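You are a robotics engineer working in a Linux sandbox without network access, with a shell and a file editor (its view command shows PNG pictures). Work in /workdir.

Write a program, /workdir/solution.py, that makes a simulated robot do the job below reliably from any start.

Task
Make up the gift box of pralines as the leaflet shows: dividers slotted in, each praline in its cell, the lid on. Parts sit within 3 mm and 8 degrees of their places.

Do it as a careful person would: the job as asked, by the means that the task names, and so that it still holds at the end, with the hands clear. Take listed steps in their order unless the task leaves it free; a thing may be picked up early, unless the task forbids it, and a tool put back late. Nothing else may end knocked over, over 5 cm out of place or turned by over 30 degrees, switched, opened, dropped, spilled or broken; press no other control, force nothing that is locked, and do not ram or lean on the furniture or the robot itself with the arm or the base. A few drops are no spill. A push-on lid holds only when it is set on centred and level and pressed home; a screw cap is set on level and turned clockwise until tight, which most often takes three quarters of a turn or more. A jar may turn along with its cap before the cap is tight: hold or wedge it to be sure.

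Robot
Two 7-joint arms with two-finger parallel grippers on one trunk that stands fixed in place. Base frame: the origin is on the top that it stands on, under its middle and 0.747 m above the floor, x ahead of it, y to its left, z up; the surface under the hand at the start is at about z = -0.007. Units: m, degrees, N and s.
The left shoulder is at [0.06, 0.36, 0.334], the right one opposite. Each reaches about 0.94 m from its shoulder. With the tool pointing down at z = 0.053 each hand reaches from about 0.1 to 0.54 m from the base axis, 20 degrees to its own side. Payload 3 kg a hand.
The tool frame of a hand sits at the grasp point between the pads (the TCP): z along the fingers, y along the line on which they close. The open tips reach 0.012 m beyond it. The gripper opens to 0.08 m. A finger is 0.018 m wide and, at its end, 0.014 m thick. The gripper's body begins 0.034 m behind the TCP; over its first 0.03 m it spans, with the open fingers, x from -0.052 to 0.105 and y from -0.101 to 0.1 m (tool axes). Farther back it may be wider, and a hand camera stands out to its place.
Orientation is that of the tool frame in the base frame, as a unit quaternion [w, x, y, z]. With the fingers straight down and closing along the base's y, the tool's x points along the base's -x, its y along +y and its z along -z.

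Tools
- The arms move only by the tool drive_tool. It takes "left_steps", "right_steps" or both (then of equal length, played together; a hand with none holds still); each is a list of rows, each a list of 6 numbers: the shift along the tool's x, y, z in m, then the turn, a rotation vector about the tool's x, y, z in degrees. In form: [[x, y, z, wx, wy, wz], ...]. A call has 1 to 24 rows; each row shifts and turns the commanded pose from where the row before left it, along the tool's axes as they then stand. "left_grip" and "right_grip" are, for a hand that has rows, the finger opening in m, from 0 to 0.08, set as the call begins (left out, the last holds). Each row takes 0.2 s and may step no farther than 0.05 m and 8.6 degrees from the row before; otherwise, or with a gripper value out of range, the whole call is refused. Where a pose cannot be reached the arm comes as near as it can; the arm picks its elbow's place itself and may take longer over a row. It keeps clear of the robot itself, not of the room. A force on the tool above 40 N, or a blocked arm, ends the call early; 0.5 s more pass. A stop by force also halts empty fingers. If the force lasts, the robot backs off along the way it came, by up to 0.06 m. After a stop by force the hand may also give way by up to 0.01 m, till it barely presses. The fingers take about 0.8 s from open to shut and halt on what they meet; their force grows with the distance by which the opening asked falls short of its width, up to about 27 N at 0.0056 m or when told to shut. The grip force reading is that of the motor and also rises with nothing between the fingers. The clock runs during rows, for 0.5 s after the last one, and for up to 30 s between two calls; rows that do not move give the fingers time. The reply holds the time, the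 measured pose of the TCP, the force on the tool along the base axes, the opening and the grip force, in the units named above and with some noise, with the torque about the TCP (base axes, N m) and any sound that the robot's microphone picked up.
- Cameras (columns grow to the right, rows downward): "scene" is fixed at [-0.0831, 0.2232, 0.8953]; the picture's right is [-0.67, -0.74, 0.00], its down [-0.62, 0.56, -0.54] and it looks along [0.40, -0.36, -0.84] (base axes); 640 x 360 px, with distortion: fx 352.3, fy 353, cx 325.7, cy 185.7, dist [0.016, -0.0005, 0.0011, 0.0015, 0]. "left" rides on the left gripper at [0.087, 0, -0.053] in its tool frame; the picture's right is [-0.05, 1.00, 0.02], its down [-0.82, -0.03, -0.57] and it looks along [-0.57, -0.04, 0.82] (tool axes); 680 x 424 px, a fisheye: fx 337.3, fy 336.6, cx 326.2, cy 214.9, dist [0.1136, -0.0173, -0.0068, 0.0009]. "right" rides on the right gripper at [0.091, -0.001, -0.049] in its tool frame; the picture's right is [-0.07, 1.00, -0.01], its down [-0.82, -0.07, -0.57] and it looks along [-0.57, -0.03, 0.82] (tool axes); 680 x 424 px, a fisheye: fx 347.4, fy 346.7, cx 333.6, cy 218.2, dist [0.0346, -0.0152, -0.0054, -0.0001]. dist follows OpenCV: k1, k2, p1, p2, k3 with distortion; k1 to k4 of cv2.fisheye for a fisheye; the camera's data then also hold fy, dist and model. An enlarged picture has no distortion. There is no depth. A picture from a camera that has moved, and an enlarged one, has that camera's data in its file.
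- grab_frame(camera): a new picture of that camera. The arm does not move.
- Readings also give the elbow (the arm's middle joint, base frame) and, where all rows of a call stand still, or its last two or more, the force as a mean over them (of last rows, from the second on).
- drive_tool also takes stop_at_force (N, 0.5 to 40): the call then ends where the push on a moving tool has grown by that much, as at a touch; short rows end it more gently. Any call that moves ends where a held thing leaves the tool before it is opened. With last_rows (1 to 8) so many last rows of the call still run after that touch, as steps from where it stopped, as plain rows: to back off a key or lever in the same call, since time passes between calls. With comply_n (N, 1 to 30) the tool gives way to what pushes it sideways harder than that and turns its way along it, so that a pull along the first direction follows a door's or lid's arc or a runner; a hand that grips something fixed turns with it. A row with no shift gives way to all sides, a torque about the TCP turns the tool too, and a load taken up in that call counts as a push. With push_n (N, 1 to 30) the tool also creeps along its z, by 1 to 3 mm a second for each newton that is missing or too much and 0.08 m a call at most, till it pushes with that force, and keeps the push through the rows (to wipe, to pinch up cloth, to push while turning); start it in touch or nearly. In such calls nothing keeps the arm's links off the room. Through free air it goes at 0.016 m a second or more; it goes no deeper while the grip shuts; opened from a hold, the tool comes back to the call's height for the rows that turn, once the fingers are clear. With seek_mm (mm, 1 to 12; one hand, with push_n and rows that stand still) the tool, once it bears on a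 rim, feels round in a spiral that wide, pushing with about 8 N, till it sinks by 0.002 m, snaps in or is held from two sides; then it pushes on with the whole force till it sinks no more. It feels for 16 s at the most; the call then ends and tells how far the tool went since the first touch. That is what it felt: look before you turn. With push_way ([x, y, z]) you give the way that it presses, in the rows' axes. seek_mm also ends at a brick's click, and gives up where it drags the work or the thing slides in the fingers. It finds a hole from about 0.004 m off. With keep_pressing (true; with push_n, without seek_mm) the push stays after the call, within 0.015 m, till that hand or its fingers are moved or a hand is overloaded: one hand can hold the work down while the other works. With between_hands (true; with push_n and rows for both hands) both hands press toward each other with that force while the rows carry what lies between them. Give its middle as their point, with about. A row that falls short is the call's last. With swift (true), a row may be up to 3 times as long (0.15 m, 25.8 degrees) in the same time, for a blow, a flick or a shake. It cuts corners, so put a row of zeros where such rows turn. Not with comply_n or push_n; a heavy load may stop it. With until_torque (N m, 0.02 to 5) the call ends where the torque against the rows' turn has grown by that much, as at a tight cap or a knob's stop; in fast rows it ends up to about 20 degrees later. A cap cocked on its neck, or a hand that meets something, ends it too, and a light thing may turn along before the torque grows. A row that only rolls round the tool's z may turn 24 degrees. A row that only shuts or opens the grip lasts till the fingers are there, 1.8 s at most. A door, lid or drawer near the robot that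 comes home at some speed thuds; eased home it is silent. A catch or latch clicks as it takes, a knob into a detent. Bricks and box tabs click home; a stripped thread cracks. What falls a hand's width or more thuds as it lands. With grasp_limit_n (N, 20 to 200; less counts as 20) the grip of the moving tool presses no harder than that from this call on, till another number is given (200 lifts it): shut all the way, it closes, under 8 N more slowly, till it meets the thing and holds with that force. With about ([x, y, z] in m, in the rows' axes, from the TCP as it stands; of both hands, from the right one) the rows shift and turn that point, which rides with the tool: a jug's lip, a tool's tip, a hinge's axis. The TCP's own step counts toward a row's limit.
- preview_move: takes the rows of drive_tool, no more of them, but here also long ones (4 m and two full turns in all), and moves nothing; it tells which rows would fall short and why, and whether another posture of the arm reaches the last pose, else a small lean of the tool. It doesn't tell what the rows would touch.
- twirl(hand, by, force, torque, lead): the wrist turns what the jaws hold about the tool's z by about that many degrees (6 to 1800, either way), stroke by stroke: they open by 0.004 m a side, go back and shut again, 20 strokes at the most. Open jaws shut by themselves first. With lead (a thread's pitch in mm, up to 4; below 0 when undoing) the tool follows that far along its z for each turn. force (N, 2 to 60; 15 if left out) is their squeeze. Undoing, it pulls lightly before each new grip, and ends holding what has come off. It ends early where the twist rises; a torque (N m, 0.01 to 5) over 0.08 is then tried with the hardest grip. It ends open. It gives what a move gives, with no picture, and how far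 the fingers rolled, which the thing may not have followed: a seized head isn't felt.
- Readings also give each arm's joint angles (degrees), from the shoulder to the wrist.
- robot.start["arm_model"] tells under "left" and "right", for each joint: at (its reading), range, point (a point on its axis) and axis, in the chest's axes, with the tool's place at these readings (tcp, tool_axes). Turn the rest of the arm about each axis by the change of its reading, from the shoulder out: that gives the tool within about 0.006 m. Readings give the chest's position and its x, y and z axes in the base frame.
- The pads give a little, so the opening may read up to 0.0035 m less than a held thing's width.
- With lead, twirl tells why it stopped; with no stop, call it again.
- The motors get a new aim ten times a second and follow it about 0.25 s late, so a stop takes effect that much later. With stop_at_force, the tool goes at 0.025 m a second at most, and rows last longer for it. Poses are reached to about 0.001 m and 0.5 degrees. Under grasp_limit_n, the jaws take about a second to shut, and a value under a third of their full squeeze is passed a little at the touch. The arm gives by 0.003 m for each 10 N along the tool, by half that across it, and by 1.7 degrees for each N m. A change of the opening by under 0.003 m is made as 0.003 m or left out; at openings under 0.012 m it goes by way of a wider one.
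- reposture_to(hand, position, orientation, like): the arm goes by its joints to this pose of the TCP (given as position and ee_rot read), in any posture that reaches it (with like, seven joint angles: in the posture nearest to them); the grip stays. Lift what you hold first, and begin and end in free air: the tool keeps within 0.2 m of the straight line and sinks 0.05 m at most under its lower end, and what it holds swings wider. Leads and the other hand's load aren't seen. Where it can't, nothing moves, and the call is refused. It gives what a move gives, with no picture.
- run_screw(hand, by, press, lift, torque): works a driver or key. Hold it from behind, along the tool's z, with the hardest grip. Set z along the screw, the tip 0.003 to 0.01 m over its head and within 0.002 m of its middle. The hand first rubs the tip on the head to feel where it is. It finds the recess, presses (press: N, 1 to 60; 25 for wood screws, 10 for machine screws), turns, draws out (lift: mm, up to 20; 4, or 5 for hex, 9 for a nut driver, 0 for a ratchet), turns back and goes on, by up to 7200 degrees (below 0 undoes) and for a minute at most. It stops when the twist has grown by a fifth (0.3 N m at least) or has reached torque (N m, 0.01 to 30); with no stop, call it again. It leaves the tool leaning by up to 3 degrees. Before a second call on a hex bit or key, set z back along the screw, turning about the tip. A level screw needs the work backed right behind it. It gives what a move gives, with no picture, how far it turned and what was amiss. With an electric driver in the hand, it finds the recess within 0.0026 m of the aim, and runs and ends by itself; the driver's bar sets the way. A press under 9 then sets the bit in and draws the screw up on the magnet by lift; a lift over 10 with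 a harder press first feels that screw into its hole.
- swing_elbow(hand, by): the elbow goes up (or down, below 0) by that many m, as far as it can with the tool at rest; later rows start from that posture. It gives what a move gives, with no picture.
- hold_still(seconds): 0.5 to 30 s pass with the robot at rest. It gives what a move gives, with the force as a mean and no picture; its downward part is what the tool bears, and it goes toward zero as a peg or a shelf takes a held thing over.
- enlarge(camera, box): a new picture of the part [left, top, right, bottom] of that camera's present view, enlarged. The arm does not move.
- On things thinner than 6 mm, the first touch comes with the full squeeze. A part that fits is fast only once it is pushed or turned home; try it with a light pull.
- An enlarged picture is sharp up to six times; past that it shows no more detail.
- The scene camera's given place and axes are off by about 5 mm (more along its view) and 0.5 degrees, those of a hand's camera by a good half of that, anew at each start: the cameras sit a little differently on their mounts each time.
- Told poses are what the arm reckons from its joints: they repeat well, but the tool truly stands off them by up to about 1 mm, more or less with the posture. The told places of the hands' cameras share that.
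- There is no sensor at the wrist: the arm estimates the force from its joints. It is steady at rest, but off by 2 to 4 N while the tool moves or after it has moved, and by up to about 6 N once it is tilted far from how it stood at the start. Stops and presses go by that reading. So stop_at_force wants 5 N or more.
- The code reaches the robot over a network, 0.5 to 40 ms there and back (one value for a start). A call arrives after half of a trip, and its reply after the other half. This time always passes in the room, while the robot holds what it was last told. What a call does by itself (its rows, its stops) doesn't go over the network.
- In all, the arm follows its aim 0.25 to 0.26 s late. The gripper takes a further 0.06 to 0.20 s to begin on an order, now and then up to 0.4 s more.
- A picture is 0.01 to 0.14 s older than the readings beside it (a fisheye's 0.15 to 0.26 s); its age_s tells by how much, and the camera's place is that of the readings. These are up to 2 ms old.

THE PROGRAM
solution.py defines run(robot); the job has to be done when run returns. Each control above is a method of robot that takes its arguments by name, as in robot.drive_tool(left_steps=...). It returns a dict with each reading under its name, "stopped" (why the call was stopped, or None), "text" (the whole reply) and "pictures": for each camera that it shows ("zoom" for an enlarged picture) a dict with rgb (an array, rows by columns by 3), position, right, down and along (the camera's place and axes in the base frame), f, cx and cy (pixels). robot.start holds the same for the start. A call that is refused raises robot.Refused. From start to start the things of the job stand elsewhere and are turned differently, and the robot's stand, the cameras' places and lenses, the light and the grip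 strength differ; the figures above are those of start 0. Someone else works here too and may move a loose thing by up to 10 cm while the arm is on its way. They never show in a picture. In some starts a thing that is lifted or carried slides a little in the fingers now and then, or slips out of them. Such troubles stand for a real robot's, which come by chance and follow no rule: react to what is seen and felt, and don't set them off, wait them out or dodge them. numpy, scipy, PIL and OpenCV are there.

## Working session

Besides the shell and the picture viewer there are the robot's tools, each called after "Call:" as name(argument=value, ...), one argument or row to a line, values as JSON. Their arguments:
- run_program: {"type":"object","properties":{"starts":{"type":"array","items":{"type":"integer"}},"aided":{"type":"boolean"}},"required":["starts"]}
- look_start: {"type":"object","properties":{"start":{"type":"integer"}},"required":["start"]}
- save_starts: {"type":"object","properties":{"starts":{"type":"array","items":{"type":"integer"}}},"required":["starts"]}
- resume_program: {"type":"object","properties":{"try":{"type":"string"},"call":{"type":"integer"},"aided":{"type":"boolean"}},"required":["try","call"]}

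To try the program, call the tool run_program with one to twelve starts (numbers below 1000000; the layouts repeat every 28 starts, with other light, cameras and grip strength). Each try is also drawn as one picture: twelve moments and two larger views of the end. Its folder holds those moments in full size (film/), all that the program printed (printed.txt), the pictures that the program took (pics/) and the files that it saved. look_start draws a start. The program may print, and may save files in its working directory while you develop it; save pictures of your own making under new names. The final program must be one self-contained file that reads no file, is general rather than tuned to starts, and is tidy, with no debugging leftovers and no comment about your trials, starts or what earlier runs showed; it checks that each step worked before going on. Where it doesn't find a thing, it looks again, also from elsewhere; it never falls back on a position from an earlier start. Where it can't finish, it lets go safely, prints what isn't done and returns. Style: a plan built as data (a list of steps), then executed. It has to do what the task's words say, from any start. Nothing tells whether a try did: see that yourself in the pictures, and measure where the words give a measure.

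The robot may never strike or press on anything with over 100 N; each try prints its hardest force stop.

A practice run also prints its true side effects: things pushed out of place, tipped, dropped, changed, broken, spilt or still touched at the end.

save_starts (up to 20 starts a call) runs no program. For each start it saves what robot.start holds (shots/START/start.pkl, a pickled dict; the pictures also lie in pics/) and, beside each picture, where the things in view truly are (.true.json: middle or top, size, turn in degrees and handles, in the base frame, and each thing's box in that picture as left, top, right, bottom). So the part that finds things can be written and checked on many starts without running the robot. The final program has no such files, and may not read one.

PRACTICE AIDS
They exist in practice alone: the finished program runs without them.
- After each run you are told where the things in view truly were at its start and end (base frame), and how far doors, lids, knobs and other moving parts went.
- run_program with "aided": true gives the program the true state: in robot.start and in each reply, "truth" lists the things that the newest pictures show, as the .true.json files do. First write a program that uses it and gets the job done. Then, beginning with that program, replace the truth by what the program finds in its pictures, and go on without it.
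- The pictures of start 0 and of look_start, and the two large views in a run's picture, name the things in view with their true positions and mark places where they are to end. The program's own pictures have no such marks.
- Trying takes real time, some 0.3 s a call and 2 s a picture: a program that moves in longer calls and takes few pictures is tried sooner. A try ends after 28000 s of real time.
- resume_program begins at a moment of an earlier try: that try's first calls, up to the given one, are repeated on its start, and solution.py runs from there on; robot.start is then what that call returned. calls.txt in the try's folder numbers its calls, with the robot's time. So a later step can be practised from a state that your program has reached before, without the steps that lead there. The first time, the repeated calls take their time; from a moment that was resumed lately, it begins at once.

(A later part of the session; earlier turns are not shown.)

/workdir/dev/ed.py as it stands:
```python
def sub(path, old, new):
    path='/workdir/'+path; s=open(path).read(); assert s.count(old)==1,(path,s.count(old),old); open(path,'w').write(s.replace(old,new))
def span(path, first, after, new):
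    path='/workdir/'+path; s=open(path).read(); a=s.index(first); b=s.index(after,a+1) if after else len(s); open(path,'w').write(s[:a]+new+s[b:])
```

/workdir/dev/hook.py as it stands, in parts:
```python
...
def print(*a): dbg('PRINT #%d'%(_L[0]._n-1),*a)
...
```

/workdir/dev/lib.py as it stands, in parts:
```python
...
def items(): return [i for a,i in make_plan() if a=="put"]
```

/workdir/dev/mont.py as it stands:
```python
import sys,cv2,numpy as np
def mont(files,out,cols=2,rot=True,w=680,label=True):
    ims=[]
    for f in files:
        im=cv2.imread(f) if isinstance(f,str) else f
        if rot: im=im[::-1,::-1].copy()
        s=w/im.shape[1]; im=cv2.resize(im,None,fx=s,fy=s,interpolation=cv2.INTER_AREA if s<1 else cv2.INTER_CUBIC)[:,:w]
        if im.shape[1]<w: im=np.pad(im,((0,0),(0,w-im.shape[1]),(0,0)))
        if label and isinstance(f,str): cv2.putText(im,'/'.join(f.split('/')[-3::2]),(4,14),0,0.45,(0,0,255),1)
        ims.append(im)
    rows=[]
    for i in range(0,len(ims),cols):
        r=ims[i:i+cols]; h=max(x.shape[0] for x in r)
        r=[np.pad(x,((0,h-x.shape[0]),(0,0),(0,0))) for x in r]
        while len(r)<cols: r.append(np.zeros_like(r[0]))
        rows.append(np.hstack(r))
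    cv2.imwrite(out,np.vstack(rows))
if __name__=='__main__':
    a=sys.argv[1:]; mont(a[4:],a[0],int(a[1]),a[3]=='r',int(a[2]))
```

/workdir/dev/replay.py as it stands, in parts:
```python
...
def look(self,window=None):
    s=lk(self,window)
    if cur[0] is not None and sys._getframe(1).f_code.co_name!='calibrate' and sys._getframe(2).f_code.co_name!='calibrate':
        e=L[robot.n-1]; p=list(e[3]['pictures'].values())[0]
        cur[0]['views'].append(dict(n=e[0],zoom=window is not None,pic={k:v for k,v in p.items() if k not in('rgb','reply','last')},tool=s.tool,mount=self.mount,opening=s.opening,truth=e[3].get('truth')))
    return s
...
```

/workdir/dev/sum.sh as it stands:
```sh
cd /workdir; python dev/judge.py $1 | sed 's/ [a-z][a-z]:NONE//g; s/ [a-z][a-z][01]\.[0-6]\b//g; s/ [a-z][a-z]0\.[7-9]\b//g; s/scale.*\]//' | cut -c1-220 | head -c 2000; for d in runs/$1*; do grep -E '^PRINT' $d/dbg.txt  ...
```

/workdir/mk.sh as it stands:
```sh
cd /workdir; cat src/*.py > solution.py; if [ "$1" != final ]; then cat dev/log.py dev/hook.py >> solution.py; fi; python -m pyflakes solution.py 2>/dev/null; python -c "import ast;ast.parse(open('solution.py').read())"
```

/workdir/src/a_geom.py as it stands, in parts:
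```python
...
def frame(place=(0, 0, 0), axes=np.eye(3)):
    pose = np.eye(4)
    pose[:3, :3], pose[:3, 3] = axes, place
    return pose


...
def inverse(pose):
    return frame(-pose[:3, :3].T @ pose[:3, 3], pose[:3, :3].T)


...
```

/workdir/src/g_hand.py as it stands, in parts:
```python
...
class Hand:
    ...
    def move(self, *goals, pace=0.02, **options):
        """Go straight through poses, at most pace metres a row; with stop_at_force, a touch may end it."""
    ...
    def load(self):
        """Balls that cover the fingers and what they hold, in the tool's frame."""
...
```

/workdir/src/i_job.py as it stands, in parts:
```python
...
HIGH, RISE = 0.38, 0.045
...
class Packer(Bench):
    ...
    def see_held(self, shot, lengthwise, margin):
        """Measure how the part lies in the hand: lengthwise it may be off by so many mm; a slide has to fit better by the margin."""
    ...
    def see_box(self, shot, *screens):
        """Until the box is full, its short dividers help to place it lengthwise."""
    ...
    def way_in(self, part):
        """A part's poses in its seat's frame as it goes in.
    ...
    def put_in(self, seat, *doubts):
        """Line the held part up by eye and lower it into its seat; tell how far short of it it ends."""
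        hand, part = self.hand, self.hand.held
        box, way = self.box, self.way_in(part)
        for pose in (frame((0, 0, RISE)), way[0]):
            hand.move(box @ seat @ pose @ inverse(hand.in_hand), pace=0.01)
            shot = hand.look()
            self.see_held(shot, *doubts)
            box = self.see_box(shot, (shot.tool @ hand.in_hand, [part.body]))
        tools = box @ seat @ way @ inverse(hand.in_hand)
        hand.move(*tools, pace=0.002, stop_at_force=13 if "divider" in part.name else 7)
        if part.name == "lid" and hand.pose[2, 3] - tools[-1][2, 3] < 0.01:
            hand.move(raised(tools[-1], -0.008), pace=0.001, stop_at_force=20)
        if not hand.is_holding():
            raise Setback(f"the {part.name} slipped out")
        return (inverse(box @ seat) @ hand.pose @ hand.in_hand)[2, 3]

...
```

```bash
cd /workdir; python - <<'E'
import numpy as np
R=np.load('/tmp/sb.npy')
for s in (0,1):
    r=R[R[:,4]==s]; print(s,len(r),np.percentile(r[:,2],[0,1,5,25,50]).round(0))
for lo,hi in ((0,50),(50,55),(55,60),(60,65),(65,70),(70,80)):
    r=R[(R[:,2]>lo)&(R[:,2]<=hi)]
    if len(r): print(lo,hi,len(r),np.percentile(r[:,5],[50,90,100]).round(1))
E
cd dev; python - <<'E'
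from ed import *
sub('src/i_job.py','''        """Line the held part up by eye and lower it into its seat; tell how far short of it it ends."""
        hand, part = self.hand, self.hand.held
        box, way = self.box, self.way_in(part)
        for pose in (frame((0, 0, RISE)), way[0]):
            hand.move(box @ seat @ pose @ inverse(hand.in_hand), pace=0.01)
            shot = hand.look()
            self.see_held(shot, *doubts)
            box = self.see_box(shot, (shot.tool @ hand.in_hand, [part.body]))
''','''        """Line the held part up by eye and lower it into its seat; tell how far short of it it ends.

        The second, nearer look at the box is left out where it would only graze it.
        """
        hand, part = self.hand, self.hand.held
        box, way = self.box, self.way_in(part)
        for pose, grazing in ((frame((0, 0, RISE)), 0), (way[0], 0.065)):
            hand.move(box @ seat @ pose @ inverse(hand.in_hand), pace=0.01)
            shot = hand.look()
            self.see_held(shot, *doubts)
            if shot.eye[2] > self.table + grazing:
                box = self.see_box(shot, (shot.tool @ hand.in_hand, [part.body]))
''')
E
cd ..; sh mk.sh; cat dev/lib.py | head -c 2500
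```

```text
0 1035 [ 78.  82.  99. 119. 135.]
1 742 [ 28.  48.  69.  90. 117.]
0 50 14 [5.3 5.8 5.8]
50 55 6 [1.8 4.  5.5]
55 60 6 [0.9 2.6 3.9]
60 65 3 [0.4 0.5 0.5]
65 70 13 [0.6 1.1 1.9]
70 80 29 [0.9 1.5 2.7]
import os; os.environ['OMP_NUM_THREADS']=os.environ['OPENBLAS_NUM_THREADS']='1'
import sys,glob,os,pickle,time
sys.path.insert(0,'/workdir/dev')
from off import load, rgb
from mont import mont
from scipy.optimize import least_squares
for _f in sorted(glob.glob('/workdir/src/*.py')): exec(compile(open(_f).read(),_f,'exec'))
np.set_printoptions(suppress=True,linewidth=170,precision=4)
def toolpose(r,side):
    q=r[side+'_ee_rot']; return frame(r[side+'_position'],Rotation.from_quat([*q[1:],q[0]]).as_matrix())
def shot(p,corr=np.eye(4)):
    rgb(p); s=p['cam']; t=toolpose(p['last'],s); return Shot(p,t,corr@inverse(t)@told_camera(p),p['last'][s+'_opening'])
def survey(i):
    L,P=load(glob.glob(f'/workdir/runs/00[678]_start{112+i}')[0]); return list({(t['name'],tuple(t['centre'])):t for e in L for t in e[3].get('truth',[])}.values()),[P[k] for k in sorted(P)]
def tonepic(t):
    return np.clip(np.exp(t@np.linalg.inv(TONES))-25,0,255).astype(np.uint8)[...,::-1].copy()
def label(im,s): cv2.putText(im,str(s),(4,14),0,0.45,(0,0,255),1); return im
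def marks(shot,shape,f,screens=()):
    pc=shape(carry(inverse(f.pose),shot.eye)/f.scale); pc=pc[shot.sees(carry(f.pose,pc[:,:3]*f.scale),screens)]
    if len(pc)<8: return None
    _,st,of=Trace(shot,pc,lambda p,m=0: carry(f.pose,p*f.scale)).profiles()
    return carry(f.pose,pc[:,:3]*f.scale),(st*np.exp(-.5*(of/1.2)**2)).max(1)
def overlay(s,ms,k=2,rot=True):
    im=cv2.resize(np.clip(s.smooth,0,255).astype(np.uint8)[...,::-1],None,fx=k,fy=k,interpolation=cv2.INTER_CUBIC)
    for m in ms:
        if m is None: continue
        for u,w in zip(s.pixels(m[0]),m[1]): cv2.circle(im,tuple(((u+.5)*k*16-8).astype(int).tolist()),16,(0,255,0) if w>.5 else (255,0,255),-1,cv2.LINE_AA,4)
    return im[::-1,::-1].copy() if rot else im
def ps(f): return 'p %s yaw %.1f zrow %s s %.4f score %.2f share %.2f'%((f.pose[:3,3]*1000).round(1),yaw_of(f.pose),f.pose[2,:3].round(2),f.scale,f.score,f.share)
if os.path.exists('/workdir/v/a.png'): os.remove('/workdir/v/a.png')
def fitdims(views,make,dims,fixed,rounds=3,mirror=(0,1),pw=1.0):
    """views: (shot,pose,scale,slack); dims name->mm, the name starts with its axis"""
    dims=dict(dims); free=[k for k in dims if k not in fixed]
    for it in range(rounds):
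        sh=make(dims); fits=[track(s,sh,p,sc,sl) for s,p,sc,sl in views]
        n=len(free); H=np.eye(n)*pw; g=np.zeros(n)
        for (s,p,sc,sl),f in zip(views,fits):
            if f.marks is None: continue
            pts,uv,nr,w=f.
```

Call:
run_program(
  starts=[216,220,221,222,223,197,200,203,206,209,211,214],
  aided=true,
)

```text
start 216: the program ran to its end; ended at 736 s after 580 calls; force stops 0; side effects: none; picture: runs/047_start216/film.png
truly, at the start (base frame, m): long praline box middle [0.22, -0.052, 0.002], turned 12.0 degrees; long gold divider middle [0.286, 0.235, 0.007], turned -93.0 degrees; short gold divider middle [0.22, 0.312, 0.007], turned -93.0 degrees; short gold divider middle [0.218, 0.275, 0.007], turned -93.0 degrees; short gold divider middle [0.217, 0.238, 0.007], turned -93.0 degrees; short gold divider middle [0.215, 0.202, 0.007], turned -93.0 degrees; short gold divider middle [0.213, 0.165, 0.007], turned -93.0 degrees; dark praline middle [0.413, -0.491, 0.01], turned -132.0 degrees; white praline middle [0.41, -0.386, 0.01], turned -5.0 degrees; cherry praline middle [0.429, -0.338, 0.01], turned -133.0 degrees; pistachio praline middle [0.362, -0.514, 0.01], turned 26.0 degrees; milk praline middle [0.488, -0.417, 0.01], turned 137.0 degrees; orange praline middle [0.476, -0.322, 0.01], turned -89.0 degrees; dark praline middle [0.37, -0.456, 0.01], turned 105.0 degrees; white praline middle [0.348, -0.397, 0.01], turned -42.0 degrees; cherry praline middle [0.441, -0.417, 0.01], turned -44.0 degrees
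truly, at the end (base frame, m): long praline box middle [0.222, -0.054, 0.002], turned 11.0 degrees; blue box lid middle [0.222, -0.054, 0.023], turned 11.0 degrees; divider rack middle [0.235, 0.239, 0.0], turned -93.0 degrees; steel praline tray middle [0.424, -0.414, -0.002], turned -86.0 degrees; praline box leaflet middle [0.604, -0.172, 0.133], turned -77.0 degrees

start 220: the program ran to its end; ended at 720 s after 583 calls; force stops 0; side effects: none; picture: runs/047_start220/film.png
truly, at the start (base frame, m): long praline box middle [0.333, -0.199, 0.004], turned 4.0 degrees; long gold divider middle [0.238, 0.11, 0.01], turned -98.0 degrees; short gold divider middle [0.175, 0.199, 0.01], turned -98.0 degrees; short gold divider middle [0.17, 0.16, 0.01], turned -98.0 degrees; short gold divider middle [0.165, 0.12, 0.01], turned -98.0 degrees; short gold divider middle [0.159, 0.081, 0.01], turned -98.0 degrees; short gold divider middle [0.154, 0.042, 0.01], turned -98.0 degrees; dark praline middle [0.334, -0.535, 0.013], turned -32.0 degrees; white praline middle [0.305, -0.567, 0.013], turned 179.0 degrees; cherry praline middle [0.305, -0.417, 0.013], turned -44.0 degrees; pistachio praline middle [0.284, -0.459, 0.013], turned -8.0 degrees; milk praline middle [0.351, -0.624, 0.013], turned 18.0 degrees; orange praline middle [0.296, -0.504, 0.013], turned -89.0 degrees; dark praline middle [0.399, -0.512, 0.013], turned -147.0 degrees; white praline middle [0.244, -0.585, 0.013], turned 9.0 degrees; cherry praline middle [0.343, -0.486, 0.013], turned 129.0 degrees
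truly, at the end (base frame, m): long praline box middle [0.336, -0.202, 0.004], turned 4.0 degrees; blue box lid middle [0.337, -0.202, 0.027], turned -176.0 degrees; praline box leaflet middle [0.648, -0.314, 0.135], turned -86.0 degrees; divider rack middle [0.184, 0.118, 0.002], turned -98.0 degrees; steel praline tray middle [0.345, -0.509, 0.0], turned -112.0 degrees

start 221: the program ran to its end; ended at 792 s after 625 calls; force stops 0; side effects: none; picture: runs/047_start221/film.png
truly, at the start (base frame, m): long praline box middle [0.279, -0.035, 0.002], turned 53.0 degrees; long gold divider middle [0.327, 0.267, 0.008], turned -93.0 degrees; short gold divider middle [0.258, 0.347, 0.008], turned -93.0 degrees; short gold divider middle [0.256, 0.309, 0.008], turned -93.0 degrees; short gold divider middle [0.255, 0.27, 0.008], turned -93.0 degrees; short gold divider middle [0.253, 0.232, 0.008], turned -93.0 degrees; short gold divider middle [0.251, 0.193, 0.008], turned -93.0 degrees; dark praline middle [0.376, -0.446, 0.01], turned 64.0 degrees; white praline middle [0.391, -0.277, 0.01], turned -179.0 degrees; cherry praline middle [0.318, -0.396, 0.01], turned 23.0 degrees; pistachio praline middle [0.421, -0.451, 0.01], turned -101.0 degrees; milk praline middle [0.29, -0.352, 0.01], turned -127.0 degrees; orange praline middle [0.43, -0.39, 0.01], turned 165.0 degrees; dark praline middle [0.368, -0.337, 0.01], turned -13.0 degrees; white praline middle [0.295, -0.464, 0.01], turned 166.0 degrees; cherry praline middle [0.383, -0.393, 0.01], turned -156.0 degrees
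truly, at the end (base frame, m): long praline box middle [0.279, -0.033, 0.002], turned 52.0 degrees; blue box lid middle [0.279, -0.034, 0.024], turned -128.0 degrees; divider rack middle [0.274, 0.269, 0.0], turned -93.0 degrees; praline box leaflet middle [0.58, -0.037, 0.118], turned -89.0 degrees; steel praline tray middle [0.357, -0.38, -0.003], turned -85.0 degrees

start 222: the program ran to its end; ended at 708 s after 567 calls; force stops 0; side effects: none; picture: runs/047_start222/film.png
truly, at the start (base frame, m): long praline box middle [0.293, -0.046, 0.002], turned -88.0 degrees; long gold divider middle [0.349, 0.239, 0.008], turned -80.0 degrees; short gold divider middle [0.265, 0.302, 0.008], turned -80.0 degrees; short gold divider middle [0.272, 0.265, 0.008], turned -80.0 degrees; short gold divider middle [0.279, 0.227, 0.008], turned -80.0 degrees; short gold divider middle [0.285, 0.189, 0.008], turned -80.0 degrees; short gold divider middle [0.292, 0.152, 0.008], turned -80.0 degrees; dark praline middle [0.284, -0.314, 0.01], turned -156.0 degrees; white praline middle [0.385, -0.433, 0.01], turned -124.0 degrees; cherry praline middle [0.316, -0.433, 0.01], turned 168.0 degrees; pistachio praline middle [0.291, -0.369, 0.01], turned 143.0 degrees; milk praline middle [0.378, -0.498, 0.01], turned 68.0 degrees; orange praline middle [0.266, -0.419, 0.01], turned -31.0 degrees; dark praline middle [0.327, -0.488, 0.01], turned 116.0 degrees; white praline middle [0.262, -0.484, 0.01], turned -117.0 degrees; cherry praline middle [0.231, -0.378, 0.01], turned -141.0 degrees
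truly, at the end (base frame, m): long praline box middle [0.288, -0.045, 0.002], turned -88.0 degrees; blue box lid middle [0.288, -0.044, 0.024], turned 92.0 degrees; divider rack middle [0.297, 0.23, 0.0], turned -80.0 degrees; steel praline tray middle [0.304, -0.405, -0.003], turned -91.0 degrees

start 223: the program ran to its end; ended at 740 s after 586 calls; force stops 0; side effects: none; picture: runs/047_start223/film.png
truly, at the start (base frame, m): long praline box middle [0.298, 0.109, 0.003], turned 172.0 degrees; long gold divider middle [0.452, 0.363, 0.009], turned -90.0 degrees; short gold divider middle [0.379, 0.441, 0.009], turned -90.0 degrees; short gold divider middle [0.379, 0.402, 0.009], turned -90.0 degrees; short gold divider middle [0.379, 0.363, 0.009], turned -90.0 degrees; short gold divider middle [0.379, 0.324, 0.009], turned -90.0 degrees; short gold divider middle [0.379, 0.285, 0.009], turned -90.0 degrees; dark praline middle [0.242, -0.269, 0.012], turned -172.0 degrees; white praline middle [0.361, -0.167, 0.012], turned -74.0 degrees; cherry praline middle [0.238, -0.183, 0.012], turned 15.0 degrees; pistachio praline middle [0.355, -0.347, 0.012], turned 176.0 degrees; milk praline middle [0.242, -0.223, 0.012], turned -3.0 degrees; orange praline middle [0.323, -0.24, 0.012], turned -156.0 degrees; dark praline middle [0.305, -0.17, 0.012], turned -146.0 degrees; white praline middle [0.338, -0.297, 0.012], turned 90.0 degrees; cherry praline middle [0.229, -0.342, 0.012], turned 23.0 degrees
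truly, at the end (base frame, m): long praline box middle [0.298, 0.114, 0.003], turned 172.0 degrees; long gold divider middle [0.298, 0.114, 0.005], turned 172.0 degrees; short gold divider middle [0.339, 0.108, 0.005], turned 172.0 degrees; short gold divider middle [0.298, 0.114, 0.005], turned 172.0 degrees; short gold divider middle [0.258, 0.12, 0.005], turned 172.0 degrees; short gold divider middle [0.38, 0.102, 0.005], turned -8.0 degrees; short gold divider middle [0.218, 0.126, 0.005], turned -8.0 degrees; blue box lid middle [0.298, 0.114, 0.026], turned 172.0 degrees; divider rack middle [0.398, 0.364, 0.001], turned -90.0 degrees; praline box leaflet middle [0.601, -0.128, 0.117], turned -99.0 degrees; steel praline tray middle [0.293, -0.255, -0.001], turned -95.0 degrees

start 197: the program ran to its end; ended at 908 s after 710 calls; force stops 0; side effects: pb praline8 broken; picture: runs/047_start197/film.png
truly, at the start (base frame, m): long praline box middle [0.322, 0.211, 0.007], turned -14.0 degrees; long gold divider middle [0.369, 0.438, 0.013], turned -117.0 degrees; short gold divider middle [0.341, 0.537, 0.013], turned -117.0 degrees; short gold divider middle [0.323, 0.504, 0.013], turned -117.0 degrees; short gold divider middle [0.306, 0.47, 0.013], turned -117.0 degrees; short gold divider middle [0.289, 0.437, 0.013], turned -117.0 degrees; short gold divider middle [0.272, 0.403, 0.013], turned -117.0 degrees; dark praline middle [0.156, -0.102, 0.016], turned 83.0 degrees; white praline middle [0.134, -0.193, 0.016], turned 57.0 degrees; cherry praline middle [0.295, -0.208, 0.016], turned -122.0 degrees; pistachio praline middle [0.161, -0.164, 0.016], turned -88.0 degrees; milk praline middle [0.208, -0.147, 0.016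], turned -120.0 degrees; orange praline middle [0.296, -0.073, 0.016], turned 118.0 degrees; dark praline middle [0.199, -0.191, 0.016], turned -96.0 degrees; white praline middle [0.241, -0.098, 0.016], turned 61.0 degrees; cherry praline middle [0.236, -0.039, 0.016], turned 101.0 degrees
truly, at the end (base frame, m): long praline box middle [0.327, 0.205, 0.007], turned -18.0 degrees; orange praline middle [0.416, 0.157, 0.015], turned 146.0 degrees; cherry praline middle [0.302, 0.192, 0.015], turned 86.0 degrees; orange praline middle [0.24, 0.254, 0.015], turned -19.0 degrees; blue box lid middle [0.327, 0.206, 0.029], turned -18.0 degrees; steel praline tray middle [0.224, -0.13, 0.003], turned -98.0 degrees; praline box leaflet middle [0.614, 0.018, 0.14], turned -90.0 degrees; divider rack middle [0.323, 0.461, 0.005], turned -117.0 degrees

start 200: the program ran to its end; ended at 795 s after 605 calls; force stops 0; side effects: none; picture: runs/047_start200/film.png
truly, at the start (base frame, m): long praline box middle [0.279, 0.125, 0.008], turned -122.0 degrees; long gold divider middle [0.309, 0.434, 0.014], turned -87.0 degrees; short gold divider middle [0.231, 0.51, 0.014], turned -87.0 degrees; short gold divider middle [0.233, 0.47, 0.014], turned -87.0 degrees; short gold divider middle [0.235, 0.43, 0.014], turned -87.0 degrees; short gold divider middle [0.237, 0.391, 0.014], turned -87.0 degrees; short gold divider middle [0.239, 0.351, 0.014], turned -87.0 degrees; dark praline middle [0.311, -0.113, 0.017], turned -60.0 degrees; white praline middle [0.149, -0.143, 0.017], turned -121.0 degrees; cherry praline middle [0.219, -0.154, 0.017], turned 119.0 degrees; pistachio praline middle [0.282, -0.228, 0.017], turned 172.0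 degrees; milk praline middle [0.185, -0.25, 0.017], turned -67.0 degrees; orange praline middle [0.272, -0.173, 0.017], turned 15.0 degrees; dark praline middle [0.195, -0.192, 0.017], turned 65.0 degrees; cherry praline middle [0.237, -0.298, 0.017], turned 141.0 degrees; pistachio praline middle [0.188, -0.107, 0.017], turned 178.0 degrees
truly, at the end (base frame, m): long praline box middle [0.273, 0.121, 0.008], turned -123.0 degrees; blue box lid middle [0.273, 0.12, 0.031], turned -123.0 degrees; steel praline tray middle [0.234, -0.169, 0.004], turned -104.0 degrees; divider rack middle [0.255, 0.428, 0.006], turned -87.0 degrees; praline box leaflet middle [0.579, -0.105, 0.13], turned -90.0 degrees

start 203: the program ran to its end; ended at 727 s after 579 calls; force stops 0; side effects: none; picture: runs/047_start203/film.png
truly, at the start (base frame, m): long praline box middle [0.28, -0.081, 0.003], turned 157.0 degrees; long gold divider middle [0.324, 0.149, 0.009], turned -91.0 degrees; short gold divider middle [0.253, 0.226, 0.009], turned -91.0 degrees; short gold divider middle [0.252, 0.188, 0.009], turned -91.0 degrees; short gold divider middle [0.252, 0.15, 0.009], turned -91.0 degrees; short gold divider middle [0.251, 0.112, 0.009], turned -91.0 degrees; short gold divider middle [0.251, 0.073, 0.009], turned -91.0 degrees; dark praline middle [0.318, -0.54, 0.012], turned 168.0 degrees; white praline middle [0.418, -0.506, 0.012], turned -13.0 degrees; cherry praline middle [0.331, -0.386, 0.012], turned -98.0 degrees; pistachio praline middle [0.404, -0.372, 0.012], turned 60.0 degrees; milk praline middle [0.302, -0.34, 0.012], turned -104.0 degrees; orange praline middle [0.246, -0.353, 0.012], turned -125.0 degrees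; dark praline middle [0.36, -0.309, 0.012], turned 20.0 degrees; white praline middle [0.347, -0.434, 0.012], turned 7.0 degrees; cherry praline middle [0.392, -0.433, 0.012], turned 53.0 degrees
truly, at the end (base frame, m): long praline box middle [0.28, -0.085, 0.003], turned 156.0 degrees; blue box lid middle [0.28, -0.084, 0.026], turned 157.0 degrees; steel praline tray middle [0.348, -0.423, -0.001], turned -70.0 degrees; praline box leaflet middle [0.624, -0.217, 0.118], turned -100.0 degrees; divider rack middle [0.271, 0.15, 0.001], turned -91.0 degrees

start 206: the program ran to its end; ended at 801 s after 621 calls; force stops 0; side effects: none; picture: runs/047_start206/film.png
truly, at the start (base frame, m): long praline box middle [0.268, 0.12, -0.001], turned -74.0 degrees; long gold divider middle [0.311, 0.505, 0.005], turned -67.0 degrees; short gold divider middle [0.218, 0.547, 0.005], turned -67.0 degrees; short gold divider middle [0.233, 0.512, 0.005], turned -67.0 degrees; short gold divider middle [0.247, 0.478, 0.005], turned -67.0 degrees; short gold divider middle [0.261, 0.444, 0.005], turned -67.0 degrees; short gold divider middle [0.275, 0.409, 0.005], turned -67.0 degrees; dark praline middle [0.286, -0.161, 0.008], turned -15.0 degrees; white praline middle [0.308, -0.102, 0.008], turned -54.0 degrees; cherry praline middle [0.213, -0.189, 0.008], turned -82.0 degrees; pistachio praline middle [0.245, -0.271, 0.008], turned -128.0 degrees; milk praline middle [0.249, -0.141, 0.008], turned -166.0 degrees; orange praline middle [0.166, -0.147, 0.008], turned -70.0 degrees; dark praline middle [0.172, -0.065, 0.008], turned -155.0 degrees; white praline middle [0.24, -0.088, 0.008], turned -120.0 degrees; cherry praline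 middle [0.149, -0.251, 0.008], turned 171.0 degrees
truly, at the end (base frame, m): long praline box middle [0.267, 0.118, -0.001], turned -74.0 degrees; blue box lid middle [0.266, 0.118, 0.021], turned -74.0 degrees; steel praline tray middle [0.233, -0.166, -0.005], turned -101.0 degrees; divider rack middle [0.264, 0.485, -0.003], turned -67.0 degrees; praline box leaflet middle [0.626, -0.091, 0.132], turned -100.0 degrees

start 209: the program ran to its end; ended at 847 s after 628 calls; force stops 0; side effects: none; picture: runs/047_start209/film.png
truly, at the start (base frame, m): long praline box middle [0.218, 0.16, 0.007], turned -48.0 degrees; long gold divider middle [0.465, 0.434, 0.012], turned -100.0 degrees; short gold divider middle [0.41, 0.519, 0.012], turned -100.0 degrees; short gold divider middle [0.403, 0.483, 0.012], turned -100.0 degrees; short gold divider middle [0.397, 0.446, 0.012], turned -100.0 degrees; short gold divider middle [0.39, 0.41, 0.012], turned -100.0 degrees; short gold divider middle [0.384, 0.374, 0.012], turned -100.0 degrees; dark praline middle [0.174, -0.203, 0.015], turned -36.0 degrees; white praline middle [0.063, -0.163, 0.015], turned 123.0 degrees; cherry praline middle [0.147, -0.238, 0.015], turned -123.0 degrees; pistachio praline middle [0.238, -0.074, 0.015], turned -16.0 degrees; milk praline middle [0.105, -0.166, 0.015], turned -7.0 degrees; orange praline middle [0.084, -0.086, 0.015], turned -137.0 degrees; dark praline middle [0.14, -0.127, 0.015], turned -38.0 degrees; white praline middle [0.167, -0.075, 0.015], turned -155.0 degrees; cherry praline middle [0.049, -0.214, 0.015], turned 20.0 degrees
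truly, at the end (base frame, m): long praline box middle [0.245, 0.132, 0.007], turned -48.0 degrees; long gold divider middle [0.245, 0.132, 0.009], turned 131.0 degrees; short gold divider middle [0.296, 0.075, 0.009], turned 132.0 degrees; short gold divider middle [0.27, 0.103, 0.009], turned 132.0 degrees; short gold divider middle [0.245, 0.133, 0.009], turned 132.0 degrees; short gold divider middle [0.219, 0.161, 0.009], turned 132.0 degrees; short gold divider middle [0.193, 0.19, 0.009], turned 132.0 degrees; blue box lid middle [0.245, 0.132, 0.028], turned -48.0 degrees; steel praline tray middle [0.136, -0.143, 0.003], turned -116.0 degrees; praline box leaflet middle [0.413, -0.153, 0.13], turned -121.0 degrees; divider rack middle [0.415, 0.444, 0.005], turned -100.0 degrees

start 211: the program ran to its end; ended at 827 s after 639 calls; force stops 0; side effects: none; picture: runs/047_start211/film.png
truly, at the start (base frame, m): long praline box middle [0.272, 0.216, -0.001], turned 161.0 degrees; long gold divider middle [0.293, 0.467, 0.005], turned -108.0 degrees; short gold divider middle [0.249, 0.562, 0.005], turned -108.0 degrees; short gold divider middle [0.237, 0.526, 0.005], turned -108.0 degrees; short gold divider middle [0.225, 0.489, 0.005], turned -108.0 degrees; short gold divider middle [0.213, 0.453, 0.005], turned -108.0 degrees; short gold divider middle [0.201, 0.417, 0.005], turned -108.0 degrees; white praline middle [0.141, -0.114, 0.008], turned -44.0 degrees; cherry praline middle [0.256, -0.158, 0.008], turned -123.0 degrees; pistachio praline middle [0.175, -0.035, 0.008], turned 108.0 degrees; milk praline middle [0.214, -0.042, 0.008], turned -6.0 degrees; orange praline middle [0.151, -0.22, 0.008],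 turned -119.0 degrees; dark praline middle [0.202, -0.162, 0.008], turned 73.0 degrees; white praline middle [0.222, -0.204, 0.008], turned -136.0 degrees; pistachio praline middle [0.208, -0.085, 0.008], turned 178.0 degrees; milk praline middle [0.151, -0.162, 0.008], turned 31.0 degrees
truly, at the end (base frame, m): long praline box middle [0.313, 0.21, -0.001], turned 160.0 degrees; blue box lid middle [0.313, 0.209, 0.021], turned 160.0 degrees; praline box leaflet middle [0.57, -0.025, 0.12], turned -89.0 degrees; steel praline tray middle [0.223, -0.134, -0.005], turned -90.0 degrees; divider rack middle [0.241, 0.478, -0.003], turned -108.0 degrees

start 214: the program ran to its end; ended at 1128 s after 879 calls; force stops 0; side effects: none; picture: runs/047_start214/film.png
truly, at the start (base frame, m): long praline box middle [0.181, -0.101, 0.001], turned -2.0 degrees; long gold divider middle [0.23, 0.172, 0.007], turned -88.0 degrees; short gold divider middle [0.155, 0.209, 0.007], turned -88.0 degrees; short gold divider middle [0.157, 0.17, 0.007], turned -88.0 degrees; short gold divider middle [0.158, 0.131, 0.007], turned -88.0 degrees; short gold divider middle [0.16, 0.092, 0.007], turned -88.0 degrees; dark praline middle [0.403, -0.231, 0.009], turned 1.0 degrees; white praline middle [0.331, -0.294, 0.009], turned -51.0 degrees; cherry praline middle [0.444, -0.403, 0.009], turned 36.0 degrees; pistachio praline middle [0.35, -0.231, 0.009], turned -126.0 degrees; milk praline middle [0.465, -0.364, 0.009], turned 1.0 degrees; orange praline middle [0.372, -0.311, 0.009], turned -172.0 degrees; dark praline middle [0.451, -0.317, 0.009], turned 6.0 degrees; white praline middle [0.333, -0.348, 0.009], turned 3.0 degrees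; cherry praline middle [0.414, -0.351, 0.009], turned 138.0 degrees; pistachio praline middle [0.316, -0.437, 0.009], turned 3.0 degrees
truly, at the end (base frame, m): long praline box middle [0.183, -0.094, 0.001], turned -3.0 degrees; long gold divider middle [0.183, -0.094, 0.003], turned -3.0 degrees; short gold divider middle [0.183, -0.094, 0.003], turned 177.0 degrees; short gold divider middle [0.224, -0.096, 0.003], turned -3.0 degrees; short gold divider middle [0.142, -0.092, 0.003], turned -3.0 degrees; short gold divider middle [0.265, -0.098, 0.003], turned -3.0 degrees; short gold divider middle [0.101, -0.09, 0.003], turned 177.0 degrees; dark praline middle [0.286, -0.079, 0.009], turned 22.0 degrees; white praline middle [0.246, -0.077, 0.009], turned -9.0 degrees; cherry praline middle [0.161, -0.113, 0.009], turned 58.0 degrees; pistachio praline middle [0.163, -0.072, 0.009], turned 156.0 degrees; milk praline middle [0.123, -0.07, 0.009], turned 12.0 degrees; orange praline middle [0.283, -0.115, 0.009], turned 171.0 degrees; dark praline middle [0.08, -0.108, 0.009], turned 78.0 degrees; white praline middle [0.12, -0.111, 0.009], turned -65.0 degrees; cherry praline middle [0.205, -0.076, 0.009], turned -136.0 degrees
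```

```bash
cd /workdir; sh dev/sum.sh 047
```

```text
047_start197  or1.8 mi1.7 li1.0z1
047_start200  li1.0z0
047_start203  mi18.5z55t1 li1.0z1
047_start206  li1.0z1
047_start209  da2.3 li0.0z0
047_start211  wh1.8 li1.0z-0
047_start214  or5.1
047_start216  li0.0z0
047_start220  ch1.9 li1.0z0
047_start221  li1.0z-1
047_start222  li1.0z-0
047_start223  da2.1 ch1.9 li0.0z1
197 #107 short divider: the short divider did not go down into its place.
197 #408 cherry: the cherry did not come up with the hand.
197 #675 lid: the lid is not where it was.
203 #430 orange: the orange is not where it was.
209 #307 dark: the dark is not where it was.
214 #111 short divider: the short divider did not go down into its place.
214 #129 short divider: the short divider did not go down into its place.
214 #271 short divider: the short divider did not go down into its place.
214 #273 short divider: the left hand does not get over the place.
214 #821 lid: stopped (left hand): the held thing left the tool
220 #461 orange: stopped in row 1 (right hand): the held thing left the tool
221 #441 orange: the orange is not where it was.
```

```bash
cd /workdir; cat dev/d.sh; sh dev/d.sh 047_start197 395 440 170 | head -c 4000; echo; cat dev/calls.py | head -c 900
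```

```text
# d.sh run a b : dbg lines in a call range
awk -v a=$2 -v b=$3 '{match($0,/#[0-9]+/); n=substr($0,RSTART+1,RLENGTH-1)+0; if(n>=a&&n<=b) print}' /workdir/runs/$1/dbg.txt | sed 's/  */ /g' | cut -c1-${4:-130}
 #402 see_part p [236.4 -39.1 2.7] yaw 0.00 tilt [ 0.02 -0. ] s 0.9881 score 0.85 share 1.00
 #404 see_part p [236.2 -38.8 2.9] yaw 0.00 tilt [ 0.02 -0.01] s 0.9881 score 0.82 share 1.00
!! #408 pick: the cherry did not come up with the hand
PRINT #408 Setback with the cherry: the cherry did not come up with the hand.
#409 recover cherry cpu 72
#412 find_stray cherry cpu 72
 #424 measured p [240.7 -38.9 13.6] yaw 130.14 tilt [-9.16 -7.74] s 0.9881 score 0.64 share 1.00
#425 find_pralines cpu 77
 #427 sight_pralines p [ 294.9 -209.6 3.5] yaw 0.00 tilt [0. 0.] s 0.9861 score 0.81 share 1.00
 #427 sight_pralines p [ 295.2 -209.6 3.5] yaw 0.00 tilt [0. 0.] s 0.9833 score 0.87 share 1.00
 #427 sight_pralines p [178.5 -64.6 3.8] yaw 0.00 tilt [0. 0.] s 0.9970 score 0.83 share 1.00
 #427 sight_pralines p [178.6 -64.6 3.8] yaw 0.00 tilt [0. 0.] s 0.9977 score 0.82 share 1.00
 #427 sight_pralines p [295.8 -74.9 3.6] yaw 0.00 tilt [0. 0.] s 0.9909 score 0.82 share 1.00
 #427 sight_pralines p [295.9 -74.6 3.7] yaw 0.00 tilt [0. 0.] s 0.9938 score 0.79 share 1.00
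 #427 sight_pralines p [ 208.7 -148. 3.7] yaw 0.00 tilt [0. 0.] s 0.9945 score 0.89 share 1.00
 #427 sight_pralines p [ 208.7 -148.1 3.7] yaw 0.00 tilt [0. 0.] s 0.9919 score 0.93 share 1.00
 #427 sight_pralines p [ 256.3 -185.7 3.7] yaw 0.00 tilt [0. 0.] s 0.9934 score 0.87 share 1.00
 #427 sight_pralines p [ 256.3 -185.7 3.7] yaw 0.00 tilt [0. 0.] s 0.9918 score 0.88 share 1.00
 #427 sight_pralines p [ -87.3 -242.4 3.7] yaw 0.00 tilt [0. 0.] s 0.9882 score 0.56 share 1.00
 #427 sight_pralines p [ -88.5 -242.2 3.8] yaw 0.00 tilt [0. 0.] s 0.9891 score 0.48 share 1.00
 #427 sight_pralines p [-67.5 -68.9 3.2] yaw 0.00 tilt [0. 0.] s 0.9874 score 0.61 share 1.00
 #427 sight_pralines p [-65.1 -69.7 3. ] yaw 0.00 tilt [0. 0.] s 0.9862 score 0.42 share 1.00
 #427 sight_pralines p [-60.8 56.1 3.1] yaw 0.00 tilt [0. 0.] s 0.9854 score 0.53 share 1.00
 #427 sight_pralines p [-70.5 58.4 3.9] yaw 0.00 tilt [0. 0.] s 0.9862 score 0.29 share 1.00
 #427 sight_pralines p [ 6.1 -28.4 3.6] yaw 0.00 tilt [0. 0.] s 0.9874 score 0.57 share 1.00
 #427 sight_pralines p [ 2.9 -27. 3.8] yaw 0.00 tilt [0. 0.] s 0.9881 score 0.35 share 1.00
 #427 sight_pralines p [ -94.9 -309.5 3.3] yaw 0.00 tilt [0. 0.] s 0.9868 score 0.51 share 1.00
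 #427 sight_pralines p [ -98.4 -311.8 3.7] yaw 0.00 tilt [0. 0.] s 0.9848 score 0.39 share 1.00
 #427 sight_pralines p [46.7 7.4 3.8] yaw 0.00 tilt [0. 0.] s 0.9882 score 0.52 share 1.00
 #427 sight_pralines p [52. 6.2 3.5] yaw 0.00 tilt [0. 0.] s 0.9880 score 0.16 share 1.00
 #427 sight_pralines p [ -98.7 -259.3 2.9] yaw 0.00 tilt [0. 0.] s 0.9863 score 0.46 share 1.00
 #427 sight_pralines p [-104. -260.8 3.5] yaw 0.00 tilt [0. 0.] s 0.9890 score 0.29 share 1.00
 #427 sight_pralines p [ 65.5 -273.6 3.5] yaw 0.00 tilt [0. 0.] s 0.9893 score 0.44 share 1.00
 #427 sight_pralines p [ 66.6 -279.2 3.7] yaw 0.00 tilt [0. 0.] s 0.9881 score 0.21 share 1.00
 #427 sight_pralines p [-80.5 63. 3.2] yaw 0.00 tilt [0. 0.] s 0.9857 score 0.41 share 1.00
 #427 sight_pralines p [-81.7 63.7 3.3] yaw 0.00 tilt [0. 0.] s 0.9864 score 0.34 share 1.00
 #427 sight_pralines p [-106.1 -360.9 3.5] yaw 0.00 tilt [0. 0.] s 0.9874 score 0.49 share 1.00
 #427 sight_pralines p [-106.6 -358.8 3.4] yaw 0.00 tilt [0. 0.] s 0.9854 score 0.43 share 1.00
 #427 sight_pralines p [-46.6 -18.2 3.4] yaw 0.00 tilt [0. 0.] s 0.9884 score 0.49 share 1.00
 #427 sight_pralines p [-57.9 -28.8 4. ] yaw 0.00 tilt [0. 0.] s 0.9885 score 0.37 share 1.00
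 #427 sight_pralines p [ 36.4 -27.6 3.6] yaw 0.00 tilt [0. 0.] s 0.9901 score 0.37 share 1.00
 #427 sight_pralines p [ 37.4 -28.3 3.5] yaw 0.00 tilt [0. 0.] s 0.9888 score 0.20 share 1.00
 #427 sight_pralines p [-101.8 -327.6 3.8] yaw 0.00 tilt [0. 0.] s 0.9882 score 0.46 share 1.00
 #427 sight_pralines p [-104.5 -329.3 4.1] yaw 0.00 tilt [0. 0.] s 0.9882 score 0.47 share 1.00
 #427 sight_pralines p [-95.2 -23.6 3.3] yaw 0.00 tilt [0. 0.] s 0.9873 score 0.47 share 1.00
 #427
"""calls.py run first last : short print of calls"""
from lib import *
run=glob.glob('runs/'+sys.argv[1]+'*')[0]; a,b=int(sys.argv[2]),int(sys.argv[3])
L,P=load(run)
for n,name,kw,r in L:
    if not a<=n<=b: continue
    if 'refused' in r: print(n,name,'REFUSED',r['refused'][:150]); continue
    if 'left_position' not in r: print(n,name,kw.get('camera')); continue
    s=kw.get('hand') or ('left' if 'left_steps' in kw else 'right')
    rows=np.array(kw.get(s+'_steps',np.zeros((0,6))))
    T=toolpose(r,s)
    print(n,name[:5],s[0],len(rows),(rows.sum(0)*[1e3,1e3,1e3,1,1,1]).round(1) if len(rows) else '',{k[-5:]:round(v,4) for k,v in kw.items() if isinstance(v,(int,float))},'->',(T[:3,3]*1e3).round(1),'F',np.round(r[s+'_force'],0),'o',r[s+'_opening'],(r['stopped'] or '')[:60], np.round(r[s+'_joint angles']) if len(sys.argv)>4 else '')
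```

```bash
cd /workdir; python dev/calls.py 047_start197 398 410 | head -c 3000; tail -n 5 runs/047_start214/printed.txt | cut -c1-300
```

```text
398 repos r 0  {} -> [413.3 -44.1 136.8] F [-2.  1.  3.] o 0.0329  
399 repos r 0  {} -> [273.6 -21.3  96.2] F [-0. -0. -1.] o 0.0329  
400 repos r 0  {} -> [223.9 -28.7  86.8] F [-1.  0. -1.] o 0.0329  
401 drive r 2 [16.  -1.8 11.8  0.1 -0.2  0.1] {} -> [235.9 -40.2  74.6] F [-2.  1.  0.] o 0.0329  
402 grab_frame right
403 drive r 3 [-0.1 -0.6 25.7 -0.   0.  -0. ] {} -> [236.4 -39.3  49. ] F [-2. -1.  1.] o 0.0329  
404 grab_frame right
405 drive r 5 [-0.4 -0.1 19.8 -0.   0.  -0. ] {'force': 7} -> [236.  -38.8  29.2] F [-2. -1.  1.] o 0.0329  
406 drive r 1 [0. 0. 0. 0. 0. 0.] {'_grip': 0.0253} -> [236.  -38.8  29.2] F [-2. -1.  1.] o 0.0248  
407 drive r 1 [0. 0. 0. 0. 0. 0.] {'_grip': 0.0224} -> [236.  -38.8  29.2] F [-2. -1.  1.] o 0.0199 stopped in row 1 (right hand): the held thing left the tool; 
408 drive r 6 [  0.1   0.  -45.    0.    0.    0. ] {} -> [235.8 -39.1  73.9] F [-1.  1.  0.] o 0.0224  
409 hold_ r 0  {'conds': 0.5} -> [235.8 -39.1  73.8] F [-1.  1.  0.] o 0.0224  
410 drive r 1 [0. 0. 0. 0. 0. 0.] {'_grip': 0.0324} -> [235.8 -39.1  73.8] F [-1.  1.  0.] o 0.0322  
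```

```bash
cd /workdir; cat > dev/t1.py <<'E'
from lib import *
L,P=load('runs/047_start197')
for n,name,kw,r in L:
    if n in (406,407,408):
        print(n,{k:v for k,v in r.items() if k not in('text','pictures','truth') and not k.startswith('left') and 'joint' not in k and 'chest' not in k and 'elbow' not in k})
    if 402<=n<=470 and r.get('truth'):
        c=[t for t in r['truth'] if 'cherry' in t['name']]
        print(n,[(t['centre'],t.get('tilt'),t['yaw']) for t in c])
E
python dev/t1.py | head -c 3500; grep -av sight_pral runs/047_start197/dbg.txt | awk '{match($0,/#[0-9]+/); n=substr($0,RSTART+1,RLENGTH-1)+0; if(n>=425&&n<=520) print}' | sed 's/  */ /g' | cut -c1-130 | head -c 2500
```

```text
402 [([0.295, -0.208, 0.016], 0, -122.0), ([0.236, -0.039, 0.016], 0, 101.0)]
403 [([0.295, -0.208, 0.016], 0, -122.0), ([0.236, -0.039, 0.016], 0, 101.0)]
404 [([0.295, -0.208, 0.016], 0, -122.0), ([0.236, -0.039, 0.016], 0, 101.0)]
405 [([0.295, -0.208, 0.016], 0, -122.0), ([0.236, -0.039, 0.016], 0, 101.0)]
406 {'stopped': None, 't': 554.8, 'right_position': [0.236, -0.0388, 0.0292], 'right_ee_rot': [0.001, 0.906, -0.423, 0.001], 'right_force': [-2.0, -1.4, 1.1], 'right_mean force': [-2.08, -1.27, 1.02], 'right_torque': [0.01, -0.31, -0.01], 'right_opening': 0.0248, 'right_finger_force': 0.0}
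406 [([0.295, -0.208, 0.016], 0, -122.0), ([0.236, -0.039, 0.016], 0, 101.0)]
407 {'stopped': 'stopped in row 1 (right hand): the held thing left the tool; the commanded pose is now the measured one', 't': 556.0, 'right_position': [0.236, -0.0388, 0.0292], 'right_ee_rot': [0.001, 0.906, -0.423, 0.001], 'right_force': [-2.1, -1.2, 1.2], 'right_mean force': [-2.13, -1.25, 1.09], 'right_torque': [0.01, -0.32, 0.01], 'right_opening': 0.0199, 'right_finger_force': 18.4, 'stopped in row 1 (right hand)': 'the held thing left the tool; the commanded pose is now the measured one'}
407 [([0.295, -0.208, 0.016], 0, -122.0), ([0.236, -0.039, 0.016], 0, 102.0)]
408 {'stopped': None, 't': 557.8, 'right_position': [0.2358, -0.0391, 0.0739], 'right_ee_rot': [0.001, 0.906, -0.423, 0.001], 'right_force': [-0.7, 0.6, 0.3], 'right_torque': [-0.24, -0.19, -0.22], 'right_opening': 0.0224, 'right_finger_force': 0.0}
408 [([0.295, -0.208, 0.016], 0, -122.0), ([0.24, -0.039, 0.016], 0, 99.0)]
409 [([0.295, -0.208, 0.016], 0, -122.0), ([0.24, -0.039, 0.016], 0, 99.0)]
410 [([0.295, -0.208, 0.016], 0, -122.0), ([0.24, -0.039, 0.016], 0, 99.0)]
411 [([0.295, -0.208, 0.016], 0, -122.0), ([0.24, -0.039, 0.016], 0, 99.0)]
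412 [([0.295, -0.208, 0.016], 0, -122.0), ([0.24, -0.039, 0.016], 0, 99.0)]
413 [([0.295, -0.208, 0.016], 0, -122.0), ([0.24, -0.039, 0.016], 0, 99.0)]
414 [([0.295, -0.208, 0.016], 0, -122.0), ([0.24, -0.039, 0.016], 0, 99.0)]
415 [([0.295, -0.208, 0.016], 0, -122.0), ([0.24, -0.039, 0.016], 0, 99.0)]
416 [([0.295, -0.208, 0.016], 0, -122.0), ([0.24, -0.039, 0.016], 0, 99.0)]
417 [([0.295, -0.208, 0.016], 0, -122.0), ([0.24, -0.039, 0.016], 0, 99.0)]
418 [([0.295, -0.208, 0.016], 0, -122.0), ([0.24, -0.039, 0.016], 0, 99.0)]
419 [([0.295, -0.208, 0.016], 0, -122.0), ([0.24, -0.039, 0.016], 0, 99.0)]
420 [([0.295, -0.208, 0.016], 0, -122.0), ([0.24, -0.039, 0.016], 0, 99.0)]
421 [([0.295, -0.208, 0.016], 0, -122.0), ([0.24, -0.039, 0.016], 0, 99.0)]
422 [([0.295, -0.208, 0.016], 0, -122.0), ([0.24, -0.039, 0.016], 0, 99.0)]
423 [([0.295, -0.208, 0.016], 0, -122.0), ([0.24, -0.039, 0.016], 0, 99.0)]
424 [([0.295, -0.208, 0.016], 0, -122.0), ([0.24, -0.039, 0.016], 0, 99.0)]
425 [([0.295, -0.208, 0.016], 0, -122.0), ([0.24, -0.039, 0.016], 0, 99.0)]
426 [([0.295, -0.208, 0.016], 0, -122.0), ([0.24, -0.039, 0.016], 0, 99.0)]
427 [([0.295, -0.208, 0.016], 0, -122.0), ([0.24, -0.039, 0.016], 0, 99.0)]
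428 [([0.295, -0.208, 0.016], 0, -122.0), ([0.24, -0.039, 0.016], 0, 99.0)]
429 [([0.295, -0.208, 0.016], 0, -122.0), ([0.24, -0.039, 0.016], 0, 99.0)]
430 [([0.295, -0.208, 0.016], 0, -122.0), ([0.24, -0.039, 0.016], 0, 99.0)]
431 [([0.295, -0.208, 0.016], 0, -122.0), ([0.24, -0.039, 0.016], 0, 99.0)]
432 [([0.295, -0.208, 0.016], 0, -122.0), ([0.24, -0.039, 0.016], 0, 99.0)]
433 [([0.295, -0.208, 0.016], 0, -122.0), ([0.24, -0.039, 0.016], 0, 99.0)]
434 [([0.295, #425 find_pralines cpu 77
 #431 mi0.78 mi0.74 or0.73 or0.70 ch0.66
#431 pick cherry cpu 81
#431 choose cherry cpu 81
 #436 see_part p [242.9 -36.8 1.9] yaw 130.14 tilt [-9.14 -7.75] s 0.9881 score 0.63 share 1.00
 #438 see_part p [243.4 -36.4 2.2] yaw 130.14 tilt [-9.12 -7.74] s 0.9881 score 0.61 share 1.00
 #443 see_held [ -0.5 0.2 0.8 180. 0. 0.2] score 0.43 share 0.65
#444 place cherry cpu 82
#446 put_in cpu 82
 #447 see_held [ -0.6 0.1 -0. 180. -0. 0.5] score 0.46 share 0.65
 #447 see_box p [325.3 205.9 -0.5] yaw 162.07 tilt [0.12 0.03] s 0.9881 score 0.78 share 0.66
 #449 see_held [ -0.5 -0.2 -2.4 -180. -0. -0.2] score 0.45 share 0.63
 #449 see_box p [325.3 206.4 -0.4] yaw 161.89 tilt [-0.3 -0.19] s 0.9881 score 0.82 share 0.62
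#453 check cherry cpu 82
 #453 see_box p [325.5 205.7 -0.2] yaw 162.10 tilt [0.24 0.16] s 0.9881 score 0.78 share 0.69
 #453 check [ 3.5 2. -0.1 0. 0. 0. ] score 0.54 share 0.89
#454 pick cherry cpu 82
#454 choose cherry cpu 82
 #457 see_part p [296.6 192.1 3.5] yaw 162.10 tilt [-0. 0.03] s 0.9881 score 0.48 share 0.86
 #459 see_part p [300.1 193.6 2.3] yaw 162.10 tilt [0.03 0.03] s 0.9881 score 0.62 share 0.86
 #464 see_held [ 0.1 -0.1 0.6 -180. -0. -0.2] score 0.63 share 0.63
#465 place cherry cpu 83
#466 put_in cpu 83
 #467 see_held [ 0.1 -0.1 0.6 -180. -0. 0.1] score 0.64 share 0.63
 #467 see_box p [325.6 205.8 -0.3] yaw 162.12 tilt [0.18 0.1 ] s 0.9881 score 0.76 share 0.65
 #469 see_held [ 0.1 -0.1 0.7 -180. 0. 0.3] score 0.59 share 0.63
 #469 see_box p [325.3 206.3 -0.4] yaw 161.94 tilt [-0.24 -0.19] s 0.9881 score 0.82 share 0.64
#473 check cherry cpu 83
 #473 see_box p [325.5 206. -0.5] yaw 162.10 tilt [0.22 0.14] s 0.9881 score 0.78 share 0.70
 #473 check [ 1.7 2.1 -0.1 0. 0. 0. ] score 0.44 share 0.93
#474 pick cherry cpu 83
#474 choose cherry cpu 83
 #477 see_part p [301. 193.4 2.9] yaw 162.10 tilt [-0.01 -0.01] s 0.9881 score 0.59 share 1.00
 #479 see_part p [302.5 193.8 1.3] yaw 162.10 tilt [ 0.03 -0.03] s 0.9881 score 0.61 share 0.93
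 #484 see_held [ -0.5 -0.1 0.5 -180. 0. 0.3] score 0.66 share 0.63
#485 place cherry cpu 84
#486 put_in cpu 84
 #487 see_held [ -0.5 -0.1 0.5 -180. 0. 0.8] score 0.63 share 0.62
 #487 see_box p [326.4 204.8 -0.7] yaw 162.07 tilt [-0.15 -0.1 ] s 0.9881 score 0.81 share 0.64
 #489 see_held [ -0.6 -0.1 0.6 -180. 0. 1.1] score 0.67 share 0.62
 #489 see_box p [326.5 205. -0.4] yaw 162.11 tilt [-0.06 -0.11] s 0.9881 score 0.81 share 0.64
#493 check cherry cpu 84
 #493 see_box p [326.3 204.
```

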